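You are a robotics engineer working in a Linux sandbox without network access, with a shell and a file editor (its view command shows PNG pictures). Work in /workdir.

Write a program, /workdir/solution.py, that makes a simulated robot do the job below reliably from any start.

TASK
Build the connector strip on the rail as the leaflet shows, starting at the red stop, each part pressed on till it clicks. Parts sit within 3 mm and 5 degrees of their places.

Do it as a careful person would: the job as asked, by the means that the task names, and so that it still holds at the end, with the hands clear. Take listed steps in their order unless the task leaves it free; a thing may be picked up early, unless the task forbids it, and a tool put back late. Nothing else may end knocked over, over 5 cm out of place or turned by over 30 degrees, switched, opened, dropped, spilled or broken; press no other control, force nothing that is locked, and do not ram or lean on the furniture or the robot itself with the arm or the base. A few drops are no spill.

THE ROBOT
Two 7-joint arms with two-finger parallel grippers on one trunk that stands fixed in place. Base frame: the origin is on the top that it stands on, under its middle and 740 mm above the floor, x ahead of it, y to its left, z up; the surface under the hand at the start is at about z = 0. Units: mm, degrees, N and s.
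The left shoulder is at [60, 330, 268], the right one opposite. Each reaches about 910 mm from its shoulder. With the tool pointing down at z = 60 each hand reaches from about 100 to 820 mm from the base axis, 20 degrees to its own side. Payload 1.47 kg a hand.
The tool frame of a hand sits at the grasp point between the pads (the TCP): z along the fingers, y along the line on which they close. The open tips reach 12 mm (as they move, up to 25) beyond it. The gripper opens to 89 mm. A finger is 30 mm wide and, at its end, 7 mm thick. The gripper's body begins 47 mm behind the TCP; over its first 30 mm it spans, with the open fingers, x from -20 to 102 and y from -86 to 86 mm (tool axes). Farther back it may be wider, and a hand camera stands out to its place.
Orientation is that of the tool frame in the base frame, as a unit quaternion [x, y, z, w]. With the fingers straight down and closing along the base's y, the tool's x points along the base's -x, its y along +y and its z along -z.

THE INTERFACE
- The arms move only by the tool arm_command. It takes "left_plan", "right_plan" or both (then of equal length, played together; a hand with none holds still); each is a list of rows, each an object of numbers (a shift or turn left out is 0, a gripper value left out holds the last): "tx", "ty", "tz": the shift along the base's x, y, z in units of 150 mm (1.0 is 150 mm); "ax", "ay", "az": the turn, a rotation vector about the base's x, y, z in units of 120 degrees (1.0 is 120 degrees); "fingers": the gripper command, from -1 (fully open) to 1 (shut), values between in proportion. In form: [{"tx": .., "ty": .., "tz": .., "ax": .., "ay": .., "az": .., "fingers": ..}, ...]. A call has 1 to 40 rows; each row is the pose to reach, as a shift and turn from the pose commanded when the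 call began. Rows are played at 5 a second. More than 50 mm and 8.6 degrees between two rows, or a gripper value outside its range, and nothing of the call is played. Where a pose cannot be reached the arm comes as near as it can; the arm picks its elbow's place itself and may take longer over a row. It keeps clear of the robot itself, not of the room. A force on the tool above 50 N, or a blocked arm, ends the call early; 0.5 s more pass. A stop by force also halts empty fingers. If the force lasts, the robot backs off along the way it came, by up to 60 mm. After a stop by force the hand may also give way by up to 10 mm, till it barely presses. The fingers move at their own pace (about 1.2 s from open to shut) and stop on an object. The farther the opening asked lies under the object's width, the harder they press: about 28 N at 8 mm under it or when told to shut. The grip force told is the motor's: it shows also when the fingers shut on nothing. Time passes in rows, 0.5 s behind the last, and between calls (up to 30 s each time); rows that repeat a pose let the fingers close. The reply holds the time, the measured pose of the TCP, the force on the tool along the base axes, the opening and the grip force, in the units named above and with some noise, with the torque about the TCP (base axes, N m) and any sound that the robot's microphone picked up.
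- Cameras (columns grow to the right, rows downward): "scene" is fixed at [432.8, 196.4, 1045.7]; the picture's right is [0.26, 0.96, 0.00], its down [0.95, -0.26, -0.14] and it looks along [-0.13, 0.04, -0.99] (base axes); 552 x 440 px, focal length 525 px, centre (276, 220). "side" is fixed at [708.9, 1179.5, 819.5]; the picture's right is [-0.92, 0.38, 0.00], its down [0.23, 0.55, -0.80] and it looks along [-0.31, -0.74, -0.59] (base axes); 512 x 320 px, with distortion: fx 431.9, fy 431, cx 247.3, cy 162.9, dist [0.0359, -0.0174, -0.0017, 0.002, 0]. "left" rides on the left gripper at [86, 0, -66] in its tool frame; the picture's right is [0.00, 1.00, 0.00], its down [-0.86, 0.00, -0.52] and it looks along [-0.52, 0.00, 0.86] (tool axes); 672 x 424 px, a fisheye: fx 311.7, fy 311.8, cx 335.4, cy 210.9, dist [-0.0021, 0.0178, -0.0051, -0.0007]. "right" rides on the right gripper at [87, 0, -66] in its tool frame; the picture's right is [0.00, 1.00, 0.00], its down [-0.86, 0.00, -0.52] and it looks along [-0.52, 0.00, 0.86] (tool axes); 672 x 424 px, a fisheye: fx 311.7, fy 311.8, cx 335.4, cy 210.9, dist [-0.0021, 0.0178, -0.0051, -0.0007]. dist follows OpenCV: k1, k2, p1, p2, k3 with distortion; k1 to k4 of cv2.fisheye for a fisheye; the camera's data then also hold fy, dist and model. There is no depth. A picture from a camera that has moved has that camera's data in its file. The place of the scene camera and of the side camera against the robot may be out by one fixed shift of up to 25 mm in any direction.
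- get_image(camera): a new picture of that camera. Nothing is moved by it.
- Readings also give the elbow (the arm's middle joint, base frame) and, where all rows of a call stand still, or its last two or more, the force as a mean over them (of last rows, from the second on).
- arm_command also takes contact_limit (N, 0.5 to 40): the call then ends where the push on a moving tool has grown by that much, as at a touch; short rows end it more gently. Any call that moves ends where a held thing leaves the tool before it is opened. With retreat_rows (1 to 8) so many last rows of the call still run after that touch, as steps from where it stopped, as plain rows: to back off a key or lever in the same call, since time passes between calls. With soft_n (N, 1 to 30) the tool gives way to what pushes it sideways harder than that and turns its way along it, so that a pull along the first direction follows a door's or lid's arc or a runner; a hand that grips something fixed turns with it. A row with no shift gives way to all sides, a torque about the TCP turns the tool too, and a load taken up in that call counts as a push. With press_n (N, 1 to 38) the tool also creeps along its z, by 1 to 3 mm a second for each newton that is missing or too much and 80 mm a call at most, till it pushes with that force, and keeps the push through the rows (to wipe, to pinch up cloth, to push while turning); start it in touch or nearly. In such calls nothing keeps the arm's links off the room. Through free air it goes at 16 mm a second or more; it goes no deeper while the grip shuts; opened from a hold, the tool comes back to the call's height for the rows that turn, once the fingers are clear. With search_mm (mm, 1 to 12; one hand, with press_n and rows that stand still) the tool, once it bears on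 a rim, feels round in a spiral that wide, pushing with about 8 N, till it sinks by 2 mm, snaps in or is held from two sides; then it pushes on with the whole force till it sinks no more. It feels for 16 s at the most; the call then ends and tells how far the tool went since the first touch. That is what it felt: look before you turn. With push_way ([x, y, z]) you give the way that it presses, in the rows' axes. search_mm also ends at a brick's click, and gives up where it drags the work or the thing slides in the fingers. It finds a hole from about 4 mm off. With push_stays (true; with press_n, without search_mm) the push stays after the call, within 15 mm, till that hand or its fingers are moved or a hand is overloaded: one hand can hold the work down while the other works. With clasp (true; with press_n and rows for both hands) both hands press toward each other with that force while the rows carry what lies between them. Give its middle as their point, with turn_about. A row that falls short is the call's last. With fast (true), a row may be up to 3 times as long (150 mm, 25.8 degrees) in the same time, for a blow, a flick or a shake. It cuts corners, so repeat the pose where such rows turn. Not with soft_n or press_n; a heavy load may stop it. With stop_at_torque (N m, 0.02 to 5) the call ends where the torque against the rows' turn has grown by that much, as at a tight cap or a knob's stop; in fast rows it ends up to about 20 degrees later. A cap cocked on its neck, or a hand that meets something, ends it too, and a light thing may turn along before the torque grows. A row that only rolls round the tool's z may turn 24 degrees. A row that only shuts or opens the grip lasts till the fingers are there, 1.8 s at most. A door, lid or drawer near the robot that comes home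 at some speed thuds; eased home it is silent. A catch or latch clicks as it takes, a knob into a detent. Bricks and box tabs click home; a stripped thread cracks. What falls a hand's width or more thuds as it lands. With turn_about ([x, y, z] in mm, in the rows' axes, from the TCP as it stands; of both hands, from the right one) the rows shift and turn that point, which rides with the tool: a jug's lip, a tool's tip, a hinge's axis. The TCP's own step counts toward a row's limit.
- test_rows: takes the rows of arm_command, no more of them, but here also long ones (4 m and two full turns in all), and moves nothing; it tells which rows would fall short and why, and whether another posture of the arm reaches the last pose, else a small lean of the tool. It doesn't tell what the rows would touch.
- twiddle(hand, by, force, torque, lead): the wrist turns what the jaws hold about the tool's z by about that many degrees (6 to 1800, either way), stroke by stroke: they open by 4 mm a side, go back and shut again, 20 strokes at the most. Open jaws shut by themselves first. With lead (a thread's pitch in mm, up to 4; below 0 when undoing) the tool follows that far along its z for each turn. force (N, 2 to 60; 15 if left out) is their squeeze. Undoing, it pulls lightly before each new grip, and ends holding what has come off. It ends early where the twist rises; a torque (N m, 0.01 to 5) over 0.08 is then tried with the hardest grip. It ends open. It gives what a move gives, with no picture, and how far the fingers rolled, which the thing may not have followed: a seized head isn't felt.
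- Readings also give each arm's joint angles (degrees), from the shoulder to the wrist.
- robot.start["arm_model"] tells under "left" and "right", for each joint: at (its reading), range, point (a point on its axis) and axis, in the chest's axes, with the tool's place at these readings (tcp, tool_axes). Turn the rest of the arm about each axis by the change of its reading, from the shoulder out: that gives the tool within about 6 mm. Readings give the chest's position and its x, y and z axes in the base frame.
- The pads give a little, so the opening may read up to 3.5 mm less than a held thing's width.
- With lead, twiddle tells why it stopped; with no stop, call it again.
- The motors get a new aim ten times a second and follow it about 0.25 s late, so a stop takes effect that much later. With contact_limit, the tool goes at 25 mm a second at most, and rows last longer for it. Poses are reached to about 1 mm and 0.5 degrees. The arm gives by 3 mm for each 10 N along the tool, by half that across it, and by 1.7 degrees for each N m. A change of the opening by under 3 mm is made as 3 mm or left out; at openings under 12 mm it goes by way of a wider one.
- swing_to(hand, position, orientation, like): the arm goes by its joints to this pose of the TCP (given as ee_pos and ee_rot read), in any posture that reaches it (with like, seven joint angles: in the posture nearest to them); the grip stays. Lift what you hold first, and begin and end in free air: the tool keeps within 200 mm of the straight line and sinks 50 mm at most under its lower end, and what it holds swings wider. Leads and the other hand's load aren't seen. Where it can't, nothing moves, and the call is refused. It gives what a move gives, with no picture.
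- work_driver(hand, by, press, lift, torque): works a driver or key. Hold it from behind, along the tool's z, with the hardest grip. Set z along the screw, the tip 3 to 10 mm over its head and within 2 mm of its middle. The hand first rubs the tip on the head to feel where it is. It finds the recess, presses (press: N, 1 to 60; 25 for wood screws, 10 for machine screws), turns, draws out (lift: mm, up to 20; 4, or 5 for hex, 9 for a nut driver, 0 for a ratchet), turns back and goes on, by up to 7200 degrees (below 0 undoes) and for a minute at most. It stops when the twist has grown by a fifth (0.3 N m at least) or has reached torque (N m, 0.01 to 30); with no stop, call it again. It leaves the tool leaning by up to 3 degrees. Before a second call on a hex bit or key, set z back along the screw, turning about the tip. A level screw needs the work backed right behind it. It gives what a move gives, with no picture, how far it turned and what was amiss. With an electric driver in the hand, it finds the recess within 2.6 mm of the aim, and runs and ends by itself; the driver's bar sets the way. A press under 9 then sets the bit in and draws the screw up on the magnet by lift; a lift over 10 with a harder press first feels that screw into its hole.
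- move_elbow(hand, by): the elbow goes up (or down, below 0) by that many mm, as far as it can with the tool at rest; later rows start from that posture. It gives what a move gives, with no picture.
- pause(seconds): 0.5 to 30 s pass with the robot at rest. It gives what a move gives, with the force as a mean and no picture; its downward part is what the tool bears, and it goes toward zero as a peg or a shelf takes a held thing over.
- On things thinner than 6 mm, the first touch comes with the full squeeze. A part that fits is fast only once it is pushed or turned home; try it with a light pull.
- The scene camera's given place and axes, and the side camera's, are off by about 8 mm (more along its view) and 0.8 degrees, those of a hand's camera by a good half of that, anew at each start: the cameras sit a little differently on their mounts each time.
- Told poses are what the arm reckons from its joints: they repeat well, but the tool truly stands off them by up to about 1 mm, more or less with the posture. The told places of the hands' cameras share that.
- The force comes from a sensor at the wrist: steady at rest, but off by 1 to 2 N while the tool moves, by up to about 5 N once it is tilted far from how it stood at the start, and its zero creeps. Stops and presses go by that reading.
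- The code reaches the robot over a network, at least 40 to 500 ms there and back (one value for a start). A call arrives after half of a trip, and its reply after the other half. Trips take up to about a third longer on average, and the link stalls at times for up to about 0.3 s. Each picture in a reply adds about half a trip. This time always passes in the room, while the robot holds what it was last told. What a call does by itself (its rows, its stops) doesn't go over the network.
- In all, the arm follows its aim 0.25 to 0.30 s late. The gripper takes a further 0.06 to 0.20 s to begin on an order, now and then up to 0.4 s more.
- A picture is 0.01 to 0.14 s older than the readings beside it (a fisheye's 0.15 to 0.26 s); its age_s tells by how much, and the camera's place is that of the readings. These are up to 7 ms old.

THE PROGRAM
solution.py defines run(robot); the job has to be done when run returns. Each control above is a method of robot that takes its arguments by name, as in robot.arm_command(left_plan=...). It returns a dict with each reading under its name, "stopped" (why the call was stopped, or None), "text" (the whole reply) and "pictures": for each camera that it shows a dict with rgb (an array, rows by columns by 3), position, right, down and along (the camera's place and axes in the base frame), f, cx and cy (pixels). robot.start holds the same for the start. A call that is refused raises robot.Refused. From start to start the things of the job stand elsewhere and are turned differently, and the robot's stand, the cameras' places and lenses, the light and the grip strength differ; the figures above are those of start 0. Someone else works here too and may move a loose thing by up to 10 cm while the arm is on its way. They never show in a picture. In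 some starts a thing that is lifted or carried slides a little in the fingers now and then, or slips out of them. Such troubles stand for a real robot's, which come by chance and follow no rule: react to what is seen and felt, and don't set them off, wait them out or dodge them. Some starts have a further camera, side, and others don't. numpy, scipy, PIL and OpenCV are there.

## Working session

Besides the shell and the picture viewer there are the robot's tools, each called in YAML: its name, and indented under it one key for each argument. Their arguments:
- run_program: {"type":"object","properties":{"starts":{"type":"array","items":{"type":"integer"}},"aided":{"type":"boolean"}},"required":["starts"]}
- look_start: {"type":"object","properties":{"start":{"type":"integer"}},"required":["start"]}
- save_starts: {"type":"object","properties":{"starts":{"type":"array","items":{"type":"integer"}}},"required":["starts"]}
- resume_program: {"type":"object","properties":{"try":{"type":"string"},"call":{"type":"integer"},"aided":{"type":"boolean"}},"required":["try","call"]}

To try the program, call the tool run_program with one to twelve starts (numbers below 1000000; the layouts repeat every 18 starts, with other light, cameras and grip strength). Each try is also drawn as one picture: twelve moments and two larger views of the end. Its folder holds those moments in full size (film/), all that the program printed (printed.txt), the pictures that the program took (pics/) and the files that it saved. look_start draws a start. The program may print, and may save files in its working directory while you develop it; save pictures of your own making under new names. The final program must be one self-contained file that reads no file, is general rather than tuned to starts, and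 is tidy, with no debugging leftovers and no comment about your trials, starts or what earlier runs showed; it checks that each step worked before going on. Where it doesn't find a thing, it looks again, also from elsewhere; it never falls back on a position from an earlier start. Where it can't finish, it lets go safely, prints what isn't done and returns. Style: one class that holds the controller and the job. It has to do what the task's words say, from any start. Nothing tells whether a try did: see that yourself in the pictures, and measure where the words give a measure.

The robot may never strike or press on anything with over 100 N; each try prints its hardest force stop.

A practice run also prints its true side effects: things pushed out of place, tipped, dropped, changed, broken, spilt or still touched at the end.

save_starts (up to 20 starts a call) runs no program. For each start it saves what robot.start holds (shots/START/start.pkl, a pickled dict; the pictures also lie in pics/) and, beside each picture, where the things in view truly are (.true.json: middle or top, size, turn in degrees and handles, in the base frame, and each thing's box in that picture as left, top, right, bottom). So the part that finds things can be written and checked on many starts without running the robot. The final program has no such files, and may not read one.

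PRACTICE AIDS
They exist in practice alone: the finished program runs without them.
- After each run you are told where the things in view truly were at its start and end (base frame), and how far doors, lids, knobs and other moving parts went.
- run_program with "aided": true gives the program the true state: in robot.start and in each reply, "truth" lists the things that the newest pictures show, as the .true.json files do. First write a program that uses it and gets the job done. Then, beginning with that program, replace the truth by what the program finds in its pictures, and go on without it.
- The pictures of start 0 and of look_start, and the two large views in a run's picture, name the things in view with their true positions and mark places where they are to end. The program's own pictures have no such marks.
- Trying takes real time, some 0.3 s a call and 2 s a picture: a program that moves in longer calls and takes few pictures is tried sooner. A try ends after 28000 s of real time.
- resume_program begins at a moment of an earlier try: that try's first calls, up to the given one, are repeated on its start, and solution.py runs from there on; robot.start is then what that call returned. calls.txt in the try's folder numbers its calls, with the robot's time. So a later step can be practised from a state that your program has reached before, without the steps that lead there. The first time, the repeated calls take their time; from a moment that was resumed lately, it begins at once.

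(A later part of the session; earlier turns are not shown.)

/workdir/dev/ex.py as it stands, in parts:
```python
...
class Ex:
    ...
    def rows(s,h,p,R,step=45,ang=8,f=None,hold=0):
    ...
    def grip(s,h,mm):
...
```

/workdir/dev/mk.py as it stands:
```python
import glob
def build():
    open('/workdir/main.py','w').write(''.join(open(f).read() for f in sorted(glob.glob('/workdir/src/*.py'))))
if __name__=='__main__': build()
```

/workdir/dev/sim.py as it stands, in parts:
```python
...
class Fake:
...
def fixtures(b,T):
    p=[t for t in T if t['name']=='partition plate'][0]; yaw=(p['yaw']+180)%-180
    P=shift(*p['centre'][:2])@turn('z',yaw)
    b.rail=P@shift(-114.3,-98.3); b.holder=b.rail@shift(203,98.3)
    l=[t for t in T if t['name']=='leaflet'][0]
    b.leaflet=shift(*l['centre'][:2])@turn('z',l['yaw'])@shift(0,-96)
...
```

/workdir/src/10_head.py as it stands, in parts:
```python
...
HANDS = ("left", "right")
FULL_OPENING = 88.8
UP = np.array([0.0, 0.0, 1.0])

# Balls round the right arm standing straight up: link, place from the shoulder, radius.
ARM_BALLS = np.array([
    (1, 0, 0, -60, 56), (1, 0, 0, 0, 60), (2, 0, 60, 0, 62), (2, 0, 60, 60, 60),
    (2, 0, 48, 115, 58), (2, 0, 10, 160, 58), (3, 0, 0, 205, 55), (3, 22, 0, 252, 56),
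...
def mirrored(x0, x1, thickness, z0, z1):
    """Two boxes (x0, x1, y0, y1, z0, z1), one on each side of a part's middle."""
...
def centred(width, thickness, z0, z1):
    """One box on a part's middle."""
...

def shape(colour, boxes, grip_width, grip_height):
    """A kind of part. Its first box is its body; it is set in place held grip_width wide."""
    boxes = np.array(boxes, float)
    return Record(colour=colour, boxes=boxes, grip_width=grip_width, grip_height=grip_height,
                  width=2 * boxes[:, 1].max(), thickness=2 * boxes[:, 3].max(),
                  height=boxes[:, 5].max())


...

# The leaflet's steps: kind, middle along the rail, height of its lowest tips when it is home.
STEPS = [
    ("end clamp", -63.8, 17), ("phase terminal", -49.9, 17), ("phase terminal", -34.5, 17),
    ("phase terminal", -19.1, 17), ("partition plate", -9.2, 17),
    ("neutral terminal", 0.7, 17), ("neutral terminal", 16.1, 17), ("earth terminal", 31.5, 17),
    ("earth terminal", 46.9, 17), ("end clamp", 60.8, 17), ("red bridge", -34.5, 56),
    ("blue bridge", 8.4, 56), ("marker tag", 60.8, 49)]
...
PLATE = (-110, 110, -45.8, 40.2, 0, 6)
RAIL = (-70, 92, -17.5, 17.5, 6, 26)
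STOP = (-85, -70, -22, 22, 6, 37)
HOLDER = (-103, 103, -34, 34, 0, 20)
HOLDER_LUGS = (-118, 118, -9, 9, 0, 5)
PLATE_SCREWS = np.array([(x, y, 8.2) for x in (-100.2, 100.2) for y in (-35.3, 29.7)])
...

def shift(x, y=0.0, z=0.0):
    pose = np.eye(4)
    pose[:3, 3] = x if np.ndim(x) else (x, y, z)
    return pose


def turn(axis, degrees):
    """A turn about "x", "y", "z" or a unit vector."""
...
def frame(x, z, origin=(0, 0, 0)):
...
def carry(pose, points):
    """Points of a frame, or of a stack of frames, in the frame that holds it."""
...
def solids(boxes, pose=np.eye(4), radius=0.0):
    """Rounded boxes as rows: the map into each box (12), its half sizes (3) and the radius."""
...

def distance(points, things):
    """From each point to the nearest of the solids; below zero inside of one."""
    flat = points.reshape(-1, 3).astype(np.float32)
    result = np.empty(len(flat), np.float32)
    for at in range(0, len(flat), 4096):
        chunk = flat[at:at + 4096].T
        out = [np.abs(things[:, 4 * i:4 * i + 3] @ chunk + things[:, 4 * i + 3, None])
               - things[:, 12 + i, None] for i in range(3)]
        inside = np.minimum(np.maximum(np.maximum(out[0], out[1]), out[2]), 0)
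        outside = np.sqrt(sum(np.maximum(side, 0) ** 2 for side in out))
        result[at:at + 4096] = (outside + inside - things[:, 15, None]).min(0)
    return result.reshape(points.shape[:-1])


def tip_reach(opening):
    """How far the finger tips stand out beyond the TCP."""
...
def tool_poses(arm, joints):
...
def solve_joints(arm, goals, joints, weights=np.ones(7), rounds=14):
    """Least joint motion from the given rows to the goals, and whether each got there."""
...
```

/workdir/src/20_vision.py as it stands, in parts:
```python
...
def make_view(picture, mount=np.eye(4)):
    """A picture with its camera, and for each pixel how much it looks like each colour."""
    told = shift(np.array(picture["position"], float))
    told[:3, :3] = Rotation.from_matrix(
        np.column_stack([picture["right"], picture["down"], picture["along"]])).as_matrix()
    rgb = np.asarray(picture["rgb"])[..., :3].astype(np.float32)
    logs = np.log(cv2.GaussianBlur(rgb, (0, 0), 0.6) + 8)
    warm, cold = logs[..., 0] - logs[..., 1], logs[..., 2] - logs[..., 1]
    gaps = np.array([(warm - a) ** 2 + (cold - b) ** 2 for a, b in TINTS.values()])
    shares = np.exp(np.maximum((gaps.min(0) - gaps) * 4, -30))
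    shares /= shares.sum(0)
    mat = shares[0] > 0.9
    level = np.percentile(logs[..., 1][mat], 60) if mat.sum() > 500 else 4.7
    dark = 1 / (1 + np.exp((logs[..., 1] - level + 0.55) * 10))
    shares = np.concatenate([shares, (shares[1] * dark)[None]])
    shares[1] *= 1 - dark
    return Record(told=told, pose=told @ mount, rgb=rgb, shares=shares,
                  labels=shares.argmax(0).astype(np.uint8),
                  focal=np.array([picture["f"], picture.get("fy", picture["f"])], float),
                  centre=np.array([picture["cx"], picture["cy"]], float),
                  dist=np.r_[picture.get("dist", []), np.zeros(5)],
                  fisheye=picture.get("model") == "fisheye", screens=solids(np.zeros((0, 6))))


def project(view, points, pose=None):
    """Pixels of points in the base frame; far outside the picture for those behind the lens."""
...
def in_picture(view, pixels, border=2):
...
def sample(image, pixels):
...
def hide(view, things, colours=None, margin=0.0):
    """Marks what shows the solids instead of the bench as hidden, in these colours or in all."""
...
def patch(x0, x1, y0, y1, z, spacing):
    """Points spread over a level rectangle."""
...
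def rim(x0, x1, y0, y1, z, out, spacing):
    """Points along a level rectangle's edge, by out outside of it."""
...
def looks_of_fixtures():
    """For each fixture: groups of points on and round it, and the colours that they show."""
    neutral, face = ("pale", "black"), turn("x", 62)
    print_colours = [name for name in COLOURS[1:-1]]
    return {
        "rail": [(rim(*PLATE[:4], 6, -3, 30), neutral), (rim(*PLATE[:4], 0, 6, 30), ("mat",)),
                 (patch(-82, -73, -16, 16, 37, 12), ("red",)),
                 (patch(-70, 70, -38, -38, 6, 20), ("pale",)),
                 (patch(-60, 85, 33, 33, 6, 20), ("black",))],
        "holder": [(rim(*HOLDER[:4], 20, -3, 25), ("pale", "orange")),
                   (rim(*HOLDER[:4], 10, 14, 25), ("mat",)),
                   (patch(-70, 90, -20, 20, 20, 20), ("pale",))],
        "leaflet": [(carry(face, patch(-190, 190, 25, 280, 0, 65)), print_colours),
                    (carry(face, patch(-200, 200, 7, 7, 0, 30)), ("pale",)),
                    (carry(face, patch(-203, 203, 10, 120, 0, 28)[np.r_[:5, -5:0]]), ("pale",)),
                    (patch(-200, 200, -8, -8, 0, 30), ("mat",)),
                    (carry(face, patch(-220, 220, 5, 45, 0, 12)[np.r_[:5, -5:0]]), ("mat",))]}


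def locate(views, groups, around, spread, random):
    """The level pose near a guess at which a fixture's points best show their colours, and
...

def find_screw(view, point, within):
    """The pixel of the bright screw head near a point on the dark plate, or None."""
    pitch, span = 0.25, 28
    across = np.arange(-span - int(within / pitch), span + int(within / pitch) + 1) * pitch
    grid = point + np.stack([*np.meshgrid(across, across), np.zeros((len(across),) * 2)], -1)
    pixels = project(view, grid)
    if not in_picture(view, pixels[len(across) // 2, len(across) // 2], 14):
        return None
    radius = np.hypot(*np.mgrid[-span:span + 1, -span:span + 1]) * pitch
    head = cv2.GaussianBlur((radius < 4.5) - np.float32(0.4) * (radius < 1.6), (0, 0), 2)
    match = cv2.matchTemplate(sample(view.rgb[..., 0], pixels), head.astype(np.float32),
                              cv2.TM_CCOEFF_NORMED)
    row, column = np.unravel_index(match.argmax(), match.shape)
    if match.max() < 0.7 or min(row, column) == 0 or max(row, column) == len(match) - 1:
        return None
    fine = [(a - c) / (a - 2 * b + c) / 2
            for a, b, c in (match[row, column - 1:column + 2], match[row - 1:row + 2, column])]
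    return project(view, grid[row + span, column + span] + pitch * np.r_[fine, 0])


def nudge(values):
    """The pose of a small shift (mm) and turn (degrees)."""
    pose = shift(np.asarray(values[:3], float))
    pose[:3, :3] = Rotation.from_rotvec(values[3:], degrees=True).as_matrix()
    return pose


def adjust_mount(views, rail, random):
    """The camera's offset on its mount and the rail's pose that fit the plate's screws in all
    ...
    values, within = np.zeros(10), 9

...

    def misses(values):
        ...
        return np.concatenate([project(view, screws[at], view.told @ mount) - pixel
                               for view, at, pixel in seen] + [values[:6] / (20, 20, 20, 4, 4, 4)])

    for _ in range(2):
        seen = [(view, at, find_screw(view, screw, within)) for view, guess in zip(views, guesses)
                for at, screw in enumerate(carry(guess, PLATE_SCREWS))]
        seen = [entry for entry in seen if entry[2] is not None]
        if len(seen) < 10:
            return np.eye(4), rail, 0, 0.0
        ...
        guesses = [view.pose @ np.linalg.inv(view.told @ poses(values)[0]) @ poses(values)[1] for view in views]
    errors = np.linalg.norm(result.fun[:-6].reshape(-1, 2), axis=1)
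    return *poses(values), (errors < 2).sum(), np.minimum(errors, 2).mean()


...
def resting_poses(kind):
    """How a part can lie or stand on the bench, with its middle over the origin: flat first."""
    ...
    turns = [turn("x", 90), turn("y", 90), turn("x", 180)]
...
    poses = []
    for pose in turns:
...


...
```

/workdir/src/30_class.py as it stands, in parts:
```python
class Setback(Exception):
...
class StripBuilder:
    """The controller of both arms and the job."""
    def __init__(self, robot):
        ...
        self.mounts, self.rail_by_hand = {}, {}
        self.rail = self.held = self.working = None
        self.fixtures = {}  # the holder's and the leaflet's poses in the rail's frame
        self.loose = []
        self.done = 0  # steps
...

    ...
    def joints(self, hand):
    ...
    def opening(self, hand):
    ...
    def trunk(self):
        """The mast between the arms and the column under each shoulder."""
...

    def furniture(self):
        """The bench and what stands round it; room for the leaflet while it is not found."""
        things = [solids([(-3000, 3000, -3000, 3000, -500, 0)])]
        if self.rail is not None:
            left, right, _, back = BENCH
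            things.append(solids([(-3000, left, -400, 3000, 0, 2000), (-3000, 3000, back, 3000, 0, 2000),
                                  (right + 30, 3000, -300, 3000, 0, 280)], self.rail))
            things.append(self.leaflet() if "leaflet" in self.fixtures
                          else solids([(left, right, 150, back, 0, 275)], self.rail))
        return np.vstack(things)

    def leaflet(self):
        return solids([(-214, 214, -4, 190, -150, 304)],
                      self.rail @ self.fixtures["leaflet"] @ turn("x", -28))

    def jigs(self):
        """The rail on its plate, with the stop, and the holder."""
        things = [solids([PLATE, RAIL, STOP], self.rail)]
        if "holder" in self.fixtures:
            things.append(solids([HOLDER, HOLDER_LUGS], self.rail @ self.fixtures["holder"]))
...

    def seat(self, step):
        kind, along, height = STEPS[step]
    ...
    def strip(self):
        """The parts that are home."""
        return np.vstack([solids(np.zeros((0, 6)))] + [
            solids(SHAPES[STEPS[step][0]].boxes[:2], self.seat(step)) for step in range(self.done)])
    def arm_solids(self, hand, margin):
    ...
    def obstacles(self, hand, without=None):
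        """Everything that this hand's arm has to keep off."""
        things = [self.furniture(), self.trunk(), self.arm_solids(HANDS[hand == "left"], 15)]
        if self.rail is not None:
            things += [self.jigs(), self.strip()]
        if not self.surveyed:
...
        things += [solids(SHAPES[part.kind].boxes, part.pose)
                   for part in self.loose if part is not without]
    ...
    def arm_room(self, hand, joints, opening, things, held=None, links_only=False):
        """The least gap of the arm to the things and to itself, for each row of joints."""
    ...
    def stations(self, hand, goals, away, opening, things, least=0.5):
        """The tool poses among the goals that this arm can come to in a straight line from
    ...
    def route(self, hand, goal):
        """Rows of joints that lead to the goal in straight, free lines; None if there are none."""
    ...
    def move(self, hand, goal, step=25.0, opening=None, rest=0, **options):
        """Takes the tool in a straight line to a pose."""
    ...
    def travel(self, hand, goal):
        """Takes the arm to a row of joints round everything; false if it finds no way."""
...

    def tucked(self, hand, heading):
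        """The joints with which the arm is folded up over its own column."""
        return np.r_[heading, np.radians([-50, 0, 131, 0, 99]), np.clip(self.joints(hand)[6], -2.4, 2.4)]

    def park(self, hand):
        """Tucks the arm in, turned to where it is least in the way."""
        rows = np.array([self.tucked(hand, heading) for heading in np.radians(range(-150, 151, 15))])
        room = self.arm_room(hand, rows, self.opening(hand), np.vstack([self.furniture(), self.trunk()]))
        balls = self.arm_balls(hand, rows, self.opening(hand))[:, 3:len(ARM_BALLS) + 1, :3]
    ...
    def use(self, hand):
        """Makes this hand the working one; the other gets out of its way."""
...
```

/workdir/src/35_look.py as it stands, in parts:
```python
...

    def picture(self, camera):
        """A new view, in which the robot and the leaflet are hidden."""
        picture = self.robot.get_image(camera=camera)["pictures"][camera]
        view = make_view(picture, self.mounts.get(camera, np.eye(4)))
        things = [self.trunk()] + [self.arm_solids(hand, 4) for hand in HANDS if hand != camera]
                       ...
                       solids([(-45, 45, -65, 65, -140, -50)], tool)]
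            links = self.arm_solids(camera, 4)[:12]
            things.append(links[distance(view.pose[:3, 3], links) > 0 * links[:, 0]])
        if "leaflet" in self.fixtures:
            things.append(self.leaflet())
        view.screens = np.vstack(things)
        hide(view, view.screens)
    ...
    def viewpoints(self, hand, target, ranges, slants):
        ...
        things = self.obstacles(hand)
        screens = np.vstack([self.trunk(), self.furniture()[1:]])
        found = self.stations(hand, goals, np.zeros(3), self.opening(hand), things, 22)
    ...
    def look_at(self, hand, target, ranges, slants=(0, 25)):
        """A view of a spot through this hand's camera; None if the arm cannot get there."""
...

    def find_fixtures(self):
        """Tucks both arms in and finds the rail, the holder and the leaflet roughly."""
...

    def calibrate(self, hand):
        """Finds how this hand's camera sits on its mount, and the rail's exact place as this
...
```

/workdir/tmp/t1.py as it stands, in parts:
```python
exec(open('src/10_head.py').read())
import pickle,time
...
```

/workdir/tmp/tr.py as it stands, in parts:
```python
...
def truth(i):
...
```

View /workdir/tmp/a.png

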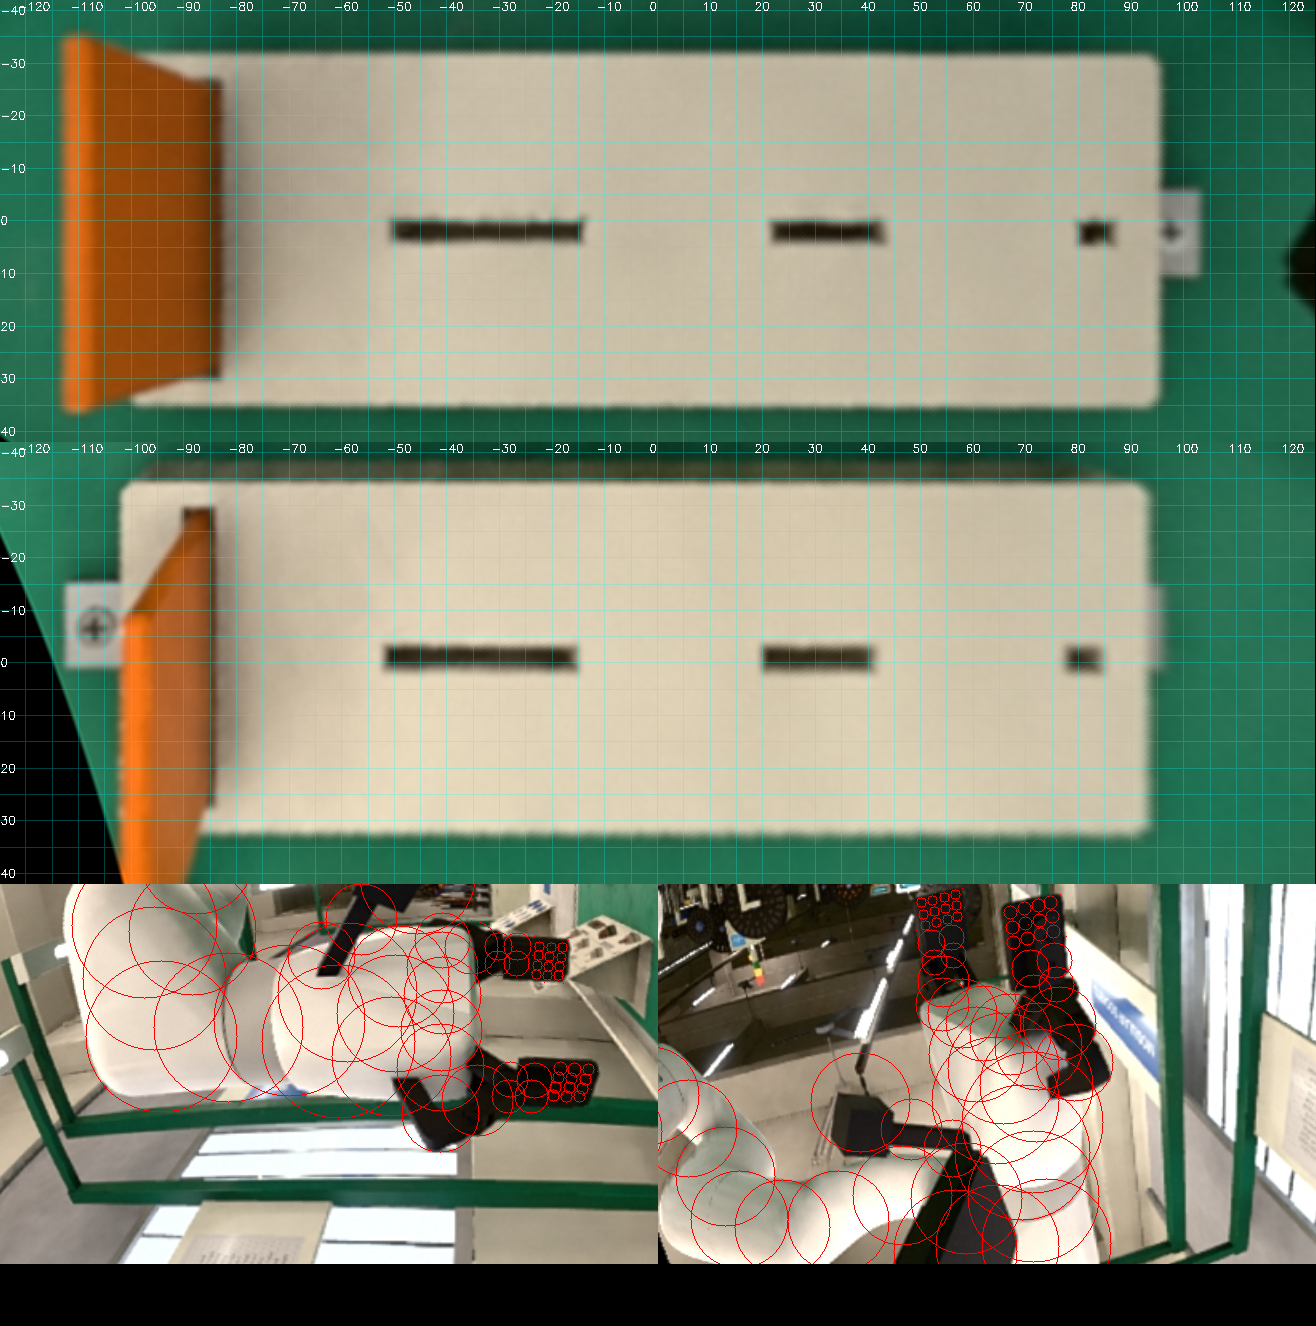

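```bash
cd /workdir; python - <<'E'
s=open('src/10_head.py').read()
a=s.index('def shape(colour'); b=s.index("# The leaflet's steps")
s=s[:a]+'''def shape(colour, boxes, slot=None):
    """A kind of part; its first box is its body. Some have a slot in the holder: its middle
    along the holder, its length and width, and the part's turn in it."""
    boxes = np.array(boxes, float)
    return Record(colour=colour, boxes=boxes, slot=slot, width=2 * boxes[:, 1].max(),
                  thickness=2 * boxes[:, 3].max(), height=boxes[:, 5].max())


TERMINAL = centred(54, 15, 9, 34.3) + centred(34, 15, 34.3, 51) + mirrored(17.9, 27, 15, 0, 9)
CLAMP = centred(50, 12, 9, 28) + centred(34, 12, 28, 44) + mirrored(17.9, 25, 12, 0, 9)
PARTITION = centred(56, 4, 9, 61) + mirrored(17.9, 28, 4, 0, 9)
LONG_BRIDGE = centred(42.8, 8, 12, 27) + centred(5, 3, 0, 12) + mirrored(12.9, 17.9, 3, 0, 12)
SHORT_BRIDGE = centred(27.4, 8, 12, 27) + mirrored(5.2, 10.2, 3, 0, 12)
TAG = centred(30, 11, 12, 30) + centred(3, 5, 0, 12)
SHAPES = {
    "end clamp": shape("black", CLAMP),
    "phase terminal": shape("pale", TERMINAL),
    "neutral terminal": shape("blue", TERMINAL),
    "earth terminal": shape("green", TERMINAL),
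    "partition plate": shape("orange", PARTITION, (-85.8, 5.6, 57.6, -90)),
    "red bridge": shape("red", LONG_BRIDGE, (-30.3, 37.4, 4.6, 0)),
    "blue bridge": shape("blue", SHORT_BRIDGE, (36.3, 22, 4.6, 0)),
    "marker tag": shape("pale", TAG, (88.8, 6.6, 4.6, -90)),
}

'''+s[b:]
a=s.index('HOLDER = '); b=s.index('\n\ndef shift')
s=s[:a]+'''PLATE_SCREWS = np.array([(x, y, 9.0) for x in (-100.2, 100.2) for y in (-35.3, 29.7)])
HOLDER = (-101, 101, -34.5, 34.5, 0, 15)
HOLDER_LUGS = (-114, 114, -9, 9, 0, 5)
SLOT_FLOOR = 3
LEAFLET = (-214, 214, -4, 190, -150, 304)  # leaning back about its front edge
LEAFLET_LEAN = 28
# In the rail's frame: the bench top's edges, and the wall, the rack and the next bench.
BENCH = (-600, 590, -310, 490)
SURROUNDINGS = [(-3000, 3000, 470, 3000, 0, 2000), (-3000, -640, 40, 3000, 0, 2000),
                (610, 3000, 335, 3000, 0, 2000), (680, 3000, -300, 3000, 0, 280)]
'''+s[b:]
open('src/10_head.py','w').write(s)

s=open('src/20_vision.py').read()
s=s.replace('''"holder": [(rim(*HOLDER[:4], 20, -3, 25), ("pale", "orange")),
                   (rim(*HOLDER[:4], 10, 14, 25), ("mat",)),
                   (patch(-70, 90, -20, 20, 20, 20), ("pale",))],''','''"holder": [(rim(*HOLDER[:4], 15, -3, 25), ("pale", "orange")),
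                   (rim(*HOLDER[:4], 8, 12, 25), ("mat",)),
                   (patch(-70, 90, -20, 20, 15, 20), ("pale",))],''').replace('turn("x", 62)','turn("x", 90 - LEAFLET_LEAN)')
a=s.index('def find_screw'); b=s.index('def nudge')
s=s[:a]+'''MARK_PITCH = 0.25


def mark_grid(half_x, half_y):
    """Points of a level plane round its origin, as fine as marks are sought."""
    xs, ys = (np.arange(-count, count + 1) * MARK_PITCH
              for count in np.rint(np.array([half_x, half_y]) / MARK_PITCH))
    return np.stack([*np.meshgrid(xs, ys), np.zeros((len(ys), len(xs)))], -1)


def screw_mark():
    radius = np.linalg.norm(mark_grid(7, 7), axis=-1)
    return (radius < 4.5) - 0.4 * (radius < 1.6)


def slot_mark(length, width):
    return -1.0 * (np.abs(mark_grid(length / 2 + 4, width / 2 + 4)) < (length / 2, width / 2, 1)).all(-1)


def find_mark(view, pose, mark, within):
    """The point of a plane, near its origin, at which a pattern of light and dark shows; or None."""
    half = np.array(mark.shape[::-1]) // 2
    grid = carry(pose, mark_grid(*(half * MARK_PITCH + within)))
    if not in_picture(view, project(view, pose[:3, 3]), 14):
        return None
    match = cv2.matchTemplate(sample(view.rgb[..., 0], project(view, grid)),
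                              cv2.GaussianBlur(mark.astype(np.float32), (0, 0), 2), cv2.TM_CCOEFF_NORMED)
    row, column = np.unravel_index(match.argmax(), match.shape)
    if match.max() < 0.7 or min(row, column) == 0 or max(row, column) == len(match) - 1:
        return None
    fine = [(a - c) / (a - 2 * b + c) / 2
            for a, b, c in (match[row, column - 1:column + 2], match[row - 1:row + 2, column])]
    return grid[row + half[1], column + half[0]] + pose[:3, :2] @ fine * MARK_PITCH


'''+s[b:]
s=s.replace('''        seen = [(view, at, find_screw(view, screw, within)) for view, guess in zip(views, guesses)
                for at, screw in enumerate(carry(guess, PLATE_SCREWS))]
        seen = [entry for entry in seen if entry[2] is not None]
''','''        seen = [(view, at, find_mark(view, guess @ shift(screw), screw_mark(), within))
                for view, guess in zip(views, guesses) for at, screw in enumerate(PLATE_SCREWS)]
        seen = [(view, at, project(view, point)) for view, at, point in seen if point is not None]
''')
s=s.replace("[values[:6] / (20, 20, 20, 4, 4, 4)])","[values[:6] / (20, 20, 20, 4, 4, 4), [plate[2, 3]]])").replace("result.fun[:-6]","result.fun[:-7]")
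s=s.replace('''    turns += [np.eye(4)] * int(form.width >= 50)
''','''    turns += [np.eye(4)] * (form.slot is None)
''')
open('src/20_vision.py','w').write(s)

s=open('src/30_class.py').read()
s=s.replace('''        self.rail = self.held = self.working = None
        self.fixtures = {}  # the holder's and the leaflet's poses in the rail's frame
''','''        self.rail = self.leaflet = self.held = self.working = None
        self.holder = None  # in the rail's frame
''')
a=s.index('    def furniture(self)'); b=s.index('    def seat(self')
s=s[:a]+'''    def furniture(self):
        """What stands round the bench top, and the leaflet; room for it while it is not found."""
        if self.rail is None:
            return NOTHING
        return np.vstack([solids(SURROUNDINGS, self.rail),
                          solids([(-360, 330, 170, 470, 0, 275)], self.rail) if self.leaflet is None
                          else solids([LEAFLET], self.leaflet @ turn("x", -LEAFLET_LEAN))])

    def jigs(self):
        """The rail on its plate, with the stop, and the holder."""
        return np.vstack([solids([PLATE, RAIL, STOP], self.rail), NOTHING if self.holder is None
                          else solids([HOLDER, HOLDER_LUGS], self.rail @ self.holder)])

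    def slot(self, kind):
        """The pose of a part that stands in its slot of the holder."""
        along, _, _, yaw = SHAPES[kind].slot
        return self.rail @ self.holder @ shift(along, 0, SLOT_FLOOR) @ turn("z", yaw)

'''+s[b:]
s=s.replace("np.vstack([solids(np.zeros((0, 6)))] + [","np.vstack([NOTHING] + [")
s=s.replace('''        things = [self.furniture(), self.trunk(), self.arm_solids(HANDS[hand == "left"], 15)]
        if self.rail is not None:
            things += [self.jigs(), self.strip()]
        if not self.surveyed:
            things.append(solids([(-3000, 3000, -3000, 3000, 0, 66)]))
''','''        top = 0 if self.surveyed else 280 if self.rail is None else 66
        things = [solids([(-3000, 3000, -3000, 3000, -500, top)]), self.furniture(), self.trunk(),
                  self.arm_solids(HANDS[hand == "left"], 15)]
        if self.rail is not None:
            things += [self.jigs(), self.strip()]
''').replace("top = 0 if self.surveyed else 280 if self.rail is None else 66","top = 0 if self.surveyed else 66")
s=s.replace('''    def tucked(self, hand, heading):
        """The joints with which the arm is folded up over its own column."""
        return np.r_[heading, np.radians([-50, 0, 131, 0, 99]), np.clip(self.joints(hand)[6], -2.4, 2.4)]

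''','')
s=s.replace('''        rows = np.array([self.tucked(hand, heading) for heading in np.radians(range(-150, 151, 15))])
''','''        rows = np.radians([(heading, lean, 0, bend, 0, 180 - bend - lean, 0)
                           for heading in range(-150, 151, 15) for lean, bend in ((-50, 131), (-30, 112))])
        rows[:, 6] = np.clip(self.joints(hand)[6], -2.4, 2.4)
''')
s=s.replace("room = self.arm_room(hand, rows, self.opening(hand), np.vstack([self.furniture(), self.trunk()]))","room = self.arm_room(hand, rows, self.opening(hand), np.vstack([self.furniture(), self.trunk()]))")
open('src/30_class.py','w').write(s)
s=open('src/10_head.py').read()
s=s.replace('''def distance(points''','''NOTHING = solids(np.zeros((0, 6)))


def distance(points''')
open('src/10_head.py','w').write(s)
s=open('src/20_vision.py').read().replace("screens=solids(np.zeros((0, 6)))","screens=NOTHING"); open('src/20_vision.py','w').write(s)

s=open('src/35_look.py').read()
s=s.replace('''    def picture(self, camera):
        """A new view, in which the robot and the leaflet are hidden."""
        picture = self.robot.get_image(camera=camera)["pictures"][camera]
''','''    def picture(self, camera, picture=None):
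        """A new view, or one of a given picture, in which the robot and the leaflet are hidden."""
        picture = picture or self.robot.get_image(camera=camera)["pictures"][camera]
''')
s=s.replace('''            links = self.arm_solids(camera, 4)[:12]
            things.append(links[distance(view.pose[:3, 3], links) > 0 * links[:, 0]])
        if "leaflet" in self.fixtures:
            things.append(self.leaflet())
''','''            things.append(self.arm_solids(camera, 4)[:12])
        if self.leaflet is not None:
            things.append(self.furniture()[-1:])
''').replace("self.furniture()[1:]","self.furniture()")
a=s.index('    def find_fixtures'); b=s.index('    def calibrate')
s=s[:a]+'''    def first_views(self):
        """Views from the start, then from both hands raised and turned this way and that."""
        pictures = self.robot.start["pictures"]
        views = {camera: self.picture(camera, picture) for camera, picture in pictures.items()}
        for hand in HANDS:
            rise = shift(0, 0, max(0, 370 - self.pose(hand)[2, 3]))
            self.move(hand, rise @ self.pose(hand), 45, FULL_OPENING)
        yield from sorted(views.items())
        for hand in HANDS:
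            home = self.pose(hand)
            away = -np.sign(self.joints(hand)[6]) * self.arms[hand].axes[6, 2]
            for roll in (0, 70, 140):
                self.move(hand, home @ turn("z", roll * away) @ turn("y", 35), 45, rest=2)
                yield hand, self.picture(hand)
            self.move(hand, home @ turn("z", 140 * away), 45)
            yield "scene", self.picture("scene")

    def find_rail(self):
        """Finds the rail and the leaflet roughly."""
        looks, hand_views = looks_of_fixtures(), []
        for camera, view in self.first_views():
            hand_views += [view] * (camera in HANDS)
            if self.rail is None:
                rail, mark = locate([view], looks["rail"], shift(350), (400, 600, 180), self.random)
                self.rail = rail if mark > 0.66 else None
            if self.rail is not None and len(hand_views) > 1:
                leaflet, mark = locate(hand_views, looks["leaflet"], self.rail @ shift(0, 260),
                                       (300, 160, 40), self.random)
                if mark > 0.7:
                    self.leaflet = leaflet
                    return
        raise Setback("the rail or the leaflet was not found")

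    def find_holder(self, hand):
        """Finds the holder from above, then its slots from close by."""
        for spot in ((150, 60, 0), (-150, 60, 0), (0, -100, 0)):
            view = self.look_at(hand, carry(self.rail, spot), (340,))
            if view is None:
                continue
            hide(view, self.jigs(), ("pale", "black"), 3)
            holder, mark = locate([view], looks_of_fixtures()["holder"], self.rail @ shift(spot),
                                  (300, 250, 90), self.random)
            if mark < 0.6:
                continue
            for slants in ((0,), (20,), (35,)):
                close = self.look_at(hand, holder[:3, 3], (200,), slants)
                pose = close and find_slots(close, holder)
                if pose is not None:
                    self.holder = np.linalg.inv(self.rail) @ pose
                    return [view, close]
        raise Setback("the holder was not found")

'''+s[b:]
open('src/35_look.py','w').write(s)
s=open('src/20_vision.py').read()
s=s.replace('''def nudge(values)''','''def find_slots(view, holder):
    """The holder's exact pose from the slots for the two bridges, or None."""
    for pose in (holder, holder @ turn("z", 180)):
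        slots = [SHAPES[kind].slot for kind in ("red bridge", "blue bridge", "marker tag")]
        found = [(along, find_mark(view, pose @ shift(along, 0, HOLDER[5]), slot_mark(length, width), 12))
                 for along, length, width, _ in slots]
        found = [(along, point) for along, point in found if point is not None]
        if len(found) >= 2:
            alongs, points = map(np.array, zip(*found))
            way, origin = np.polyfit(alongs, points, 1)
            if abs(np.linalg.norm(way) - 1) < 0.025:
                way /= np.linalg.norm(way)
                return frame(way, UP, points.mean(0) - way * alongs.mean() - UP * HOLDER[5])
    return None


def nudge(values)''').replace("way, origin = np.polyfit(alongs, points, 1)","way = np.polyfit(alongs, points, 1)[0]").replace("from the slots for the two bridges, or None","from its empty slots, or None")
open('src/20_vision.py','w').write(s)
E
cat > src/25_grips.py <<'E'


def seating_grips(kind):
    """The upright grips with which a part is pressed home, with the camera on either side.
    The fingers keep off the neighbour, which is toward the part's -y, or a bridge's -x."""
    form = SHAPES[kind]
    beside = (0, 16.6 - form.thickness / 2)
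    if "bridge" in kind:
        across, width, spot = (1, 0, 0), form.thickness, (max(0, 17.5 - form.width / 2), 0, 15)
    elif kind == "partition plate":
        across, width, spot = (0, 1, 0), form.width, (0, 0, 42)
    elif kind == "marker tag":
        across, width, spot = (0, 1, 0), form.width, (*beside, 15)
    else:
        across, width, spot = (0, 1, 0), 2 * form.boxes[1, 1], (*beside, form.boxes[1, 4] + 1.3)
    return [Record(tool=frame(side * np.array(across), -UP, spot) @ shift(0, 0, -tip_reach(width)),
                   width=width, cost=0.0) for side in (1, -1)]


def handling_grips(kind):
    """Grips on a part's edges that keep the fingers just off the bench when it lies on its -y
    face. Those that lean toward its head also let it be stood up."""
    form = SHAPES[kind]
    body, half = form.boxes[0], form.thickness / 2
    pinned = form.slot is not None and kind != "partition plate"
    low = 0 if pinned else body[4]
    choices = [(turn("x", -lean) @ frame((0, side, 0), -UP), 0, form.width, lean)
               for lean in (20, 25, 30, 45, 60, 75, 90, 105, 120, 135) for side in (1, -1)]
    choices += [(turn("z", tilt) @ frame((side, 0, 0), (0, -1, 0)), 2, form.height - low, 90 - abs(tilt))
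                for tilt in (0, 15, -15, 30, -30, 45, -45) for side in (1, -1)]
    grips = []
    for (tool, axis, width, lean), lift in itertools.product(choices, (0, 3)):
        pad = carry(tool, patch(0, 22, -15, 15, 0, 1)[:, [1, 2, 0]] + (0, 0, tip_reach(width) - 22))
        place = np.array([0, min(1.6, 0.6 * half) + lift - half - pad[:, 1].min(), 0])
        touching = pad[pad[:, 1] + place[1] < half]
        if not len(touching):
            continue
        place[0] = -touching[:, 0].mean()
        place[2] = (body[4:].mean() - touching[:, 2].mean() if axis == 0 else (form.height + low) / 2)
        if axis == 0 and lean <= 60:
            place[2] = max(place[2], (8 if pinned else 14 if form.slot else 2.5) - pad[:, 2].min())
        area = (touching[:, 2] + place[2] < body[5]).sum() if axis == 0 else len(touching)
        if area > min(25, form.thickness * 2):
            grips.append(Record(tool=shift(place) @ tool, width=width,
                                cost=0.3 * lift + (axis == 2) * 1.0 + 20 / area))
    return grips
E
cat > src/40_grasp.py <<'E'

    # Choosing grips and places

    def holds(self, hand, poses, grips, without, spare=0.0):
        """Stations for every grip on a part at every pose, each marked with both."""
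        things, found = self.obstacles(hand, without), []
        for width in {grip.width for grip in grips}:
            pairs = [(pose, grip) for pose in poses for grip in grips if grip.width == width]
            goals = [shift(UP * spare) @ pose @ grip.tool for pose, grip in pairs]
            for station in self.stations(hand, goals, UP * HOVER, width + GAPE, things):
                station.place, station.grip = pairs[station.index]
                station.cost += station.grip.cost
                found.append(station)
        return found

    def free_places(self, part, rest, near, count):
        """Poses for a part resting in a given way at clear spots of the bench, mostly near one."""
        spots = near + self.random.normal(0, 190, (count * 12, 3)) * (1, 1, 0)
        spots[:, 2] = 0
        left, right, front, back = BENCH
        local = carry(np.linalg.inv(self.rail), spots)[:, :2]
        spots = spots[((local > (left + 130, front + 100)) & (local < (right - 130, back))).all(1)]
        things = self.obstacles(self.working, part)[1:]
        spots = spots[np.minimum(distance(spots + UP * 5, things), distance(spots + UP * 90, things)) > 58]
        return [shift(spot) @ turn("z", self.random.uniform(0, 360)) @ rest for spot in spots[:count]]

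    def plan(self, part):
        """The next pick and put that bring a part nearer to its seat: straight there if it
        stands, else stood up on the bench or in the holder, else laid where that can be done."""
        kind, seat = part.kind, self.seat(self.done)
        form, twin = SHAPES[kind], turn("z", 180)
        upright, handling = seating_grips(kind), handling_grips(kind)

        def hand_cost(hand, before):
            return 1.5 * (hand != before) + 1.5 * (hand not in self.mounts)

        def link(picks, puts):
            """For each pick the best put with the same hand and grip, by their joint cost."""
            pairs = []
            for pick in picks:
                options = [(pick.cost + put.cost + 0.5 * np.abs(pick.joints - put.joints).max()
                            + np.linalg.norm(pick.pose[:3, 3] - put.pose[:3, 3]) / 350, pick, put)
                           for put in puts if put.hand == pick.hand and put.grip is pick.grip]
                pairs += [min(options, key=lambda option: option[0])] if options else []
            return sorted(pairs, key=lambda pair: pair[0])

        def ways_from(poses, grips, targets, spare, without):
            """The ways to take a part from the poses to the targets: (cost, pick, put)."""
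            pairs = []
            for hand in HANDS:
                picks = self.holds(hand, poses + [pose @ twin for pose in poses], grips, without)
                picks = [pick for pick in picks if self.now_allowed(part, pick)]
                cheap = sorted(picks, key=lambda pick: pick.cost)
                usable = list({id(pick.grip): pick.grip for pick in cheap}.values())[:10]
                puts = self.holds(hand, [pose for pose, _, _ in targets], usable, part, spare)
                for put in puts:
                    _, cost, taker = next(target for target in targets if target[0] is put.place)
                    put.cost += cost + (hand_cost(taker, hand) if taker else 0)
                pairs += link(picks, puts)
            return sorted(pairs, key=lambda pair: pair[0])

        for count in (50, 150):
            targets, grips, spare = [(seat, 0.0, None)], upright, 0.0
            for stage in ("seat", "stand", "lay"):
                pairs = ways_from([part.pose], grips, targets, spare, None)
                if pairs:
                    pairs.sort(key=lambda pair: pair[0] + hand_cost(pair[1].hand, self.working))
                    return stage, [(pick, put) for _, pick, put in pairs]
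                if stage == "lay":
                    break
                near = (seat[:3, 3] + part.pose[:3, 3]) / 2
                if stage == "stand":
                    poses = self.free_places(part, resting_poses(kind)[0], near, count)
                else:
                    poses = [self.slot(kind)] if form.slot else self.free_places(part, np.eye(4), near, count)
                best = {}
                for cost, pick, _ in ways_from(poses, grips, targets, spare, part):
                    best.setdefault(pick.place[:3, 3].round(1).tobytes(), (pick.place, cost, pick.hand))
                targets = list(best.values())[:25]
                if stage == "seat":
                    targets += [(pose @ twin, cost, hand) for pose, cost, hand in targets]
                grips = handling + upright * (stage == "seat")
                spare = SHORT_OF_SLOT if stage == "seat" and form.slot else 0.0
        return None, []

    def now_allowed(self, part, pick):
        return True
E
python - <<'E'
s=open('/workdir/src/10_head.py').read()
s=s.replace('''UP = np.array([0.0, 0.0, 1.0])
''','''UP = np.array([0.0, 0.0, 1.0])
HOVER = 75  # the hand comes to every grip from so far above it
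GAPE = 12  # the fingers open so much wider than the part
SHORT_OF_SLOT = 5  # a part is let go so far above its rest in the holder
''')
open('/workdir/src/10_head.py','w').write(s)
s=open('/workdir/dev/sim.py').read()
s=s.replace("b.holder=b.rail@shift(203,98.3)","b.holder=shift(200.1,98.3)")
s+='''
KIND=lambda t: t['name'] if t['name']!='plug-in bridge' else ('red bridge' if max(t['size'])>35 else 'blue bridge')
def scene(i,rng=np.random.default_rng(1)):
    """builder with the true layout (head direction guessed), arms parked"""
    b=StripBuilder(Fake(i)); T=truth(i); fixtures(b,T); b.surveyed=True; b.now=dict(b.now)
    def trav(h,q):
        p=b.route(h,q)
        if p is None: return False
        b.legs=getattr(b,'legs',0)+len(p)
        b.now[h+'_joint angles']=np.degrees(q); P=tool_poses(b.arms[h],q)[0]; b.now[h+'_ee_pos']=P[:3,3]; b.now[h+'_ee_rot']=Rotation.from_matrix(P[:3,:3]).as_quat(); return True
    b.travel=trav; b.mounts={h:np.eye(4) for h in HANDS}; b.rail_by_hand={h:b.rail for h in HANDS}
    for t in T:
        if t['name']=='leaflet': continue
        k=KIND(t); f=SHAPES[k]
        if k=='partition plate': pose=b.slot(k)
        elif t['centre'][2]>20: pose=shift(*t['centre'][:2])@turn('z',t['yaw'])
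        else: pose=shift(*t['centre'][:2])@turn('z',t['yaw']+90+180*rng.integers(2))@resting_poses(k)[0]
        b.loose.append(Record(kind=k,pose=pose,mark=1,reach=300))
    for h in HANDS:
        q,_=solve_joints(b.arms[h],shift(0,0,370-b.pose(h)[2,3])@b.pose(h),b.joints(h)); b.now[h+'_joint angles']=np.degrees(q[0])
    b.use('left')
    return b
'''
open('/workdir/dev/sim.py','w').write(s)
E
python dev/mk.py
cat > tmp/t7.py <<'E'
import sys,time; sys.path[:0]=['dev']
from sim import *
for k in SHAPES: print(k,len(handling_grips(k)),end='; ')
for i in map(int,sys.argv[1:]):
    b=scene(i); print('\nlayout',i,len(b.loose)); t0=time.time()
    for st,(kind,_,_) in enumerate(STEPS):
        c=[p for p in b.loose if p.kind==kind]
        if not c: print('  missing',kind); b.done+=1; continue
        part=c[0]; line=''
        for n in range(5):
            t=time.time(); stage,pairs=b.plan(part)
            if not stage: line+=' NOPLAN'; break
            ok=False
            for pick,put in pairs[:4]:
                b.use(pick.hand); b.now[pick.hand+'_opening']=pick.grip.width+GAPE
                if not b.travel(pick.hand,pick.joints): line+=' (no way to pick)'; continue
                b.loose.remove(part); b.held=Record(kind=kind,pose=np.linalg.inv(pick.grip.tool)); b.now[pick.hand+'_opening']=pick.grip.width
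                ok=b.travel(pick.hand,put.joints); b.held=None; b.loose.append(part)
                if ok: break
                line+=' (no way to put)'
            if not ok: line+=' STUCK'; break
            tilt=lambda s:np.degrees(np.arccos(-s.pose[2,2]))
            line+=' | %s %s %.0f>%.0f c%.1f+%.1f %.1fs'%(stage,pick.hand[0],tilt(pick),tilt(put),pick.cost,put.cost,time.time()-t)
            part.pose=put.place
            if stage=='seat': break
        print('  ',kind[:8],line); b.loose.remove(part); b.done+=1
    print('  time %.0f legs %d'%(time.time()-t0,b.legs))
E
python tmp/t7.py 1 10
```

```text
end clamp 68; phase terminal 68; neutral terminal 68; earth terminal 68; partition plate 34; red bridge 60; blue bridge 60; marker tag 66; 
layout 1 13Traceback (most recent call last):
  File "/workdir/tmp/t7.py", line 17, in <module>
    b.loose.remove(part); b.held=Record(kind=kind,pose=np.linalg.inv(pick.grip.tool)); b.now[pick.hand+'_opening']=pick.grip.width
    ~~~~~~~~~~~~~~^^^^^^
ValueError: The truth value of an array with more than one element is ambiguous. Use a.any() or a.all()
```

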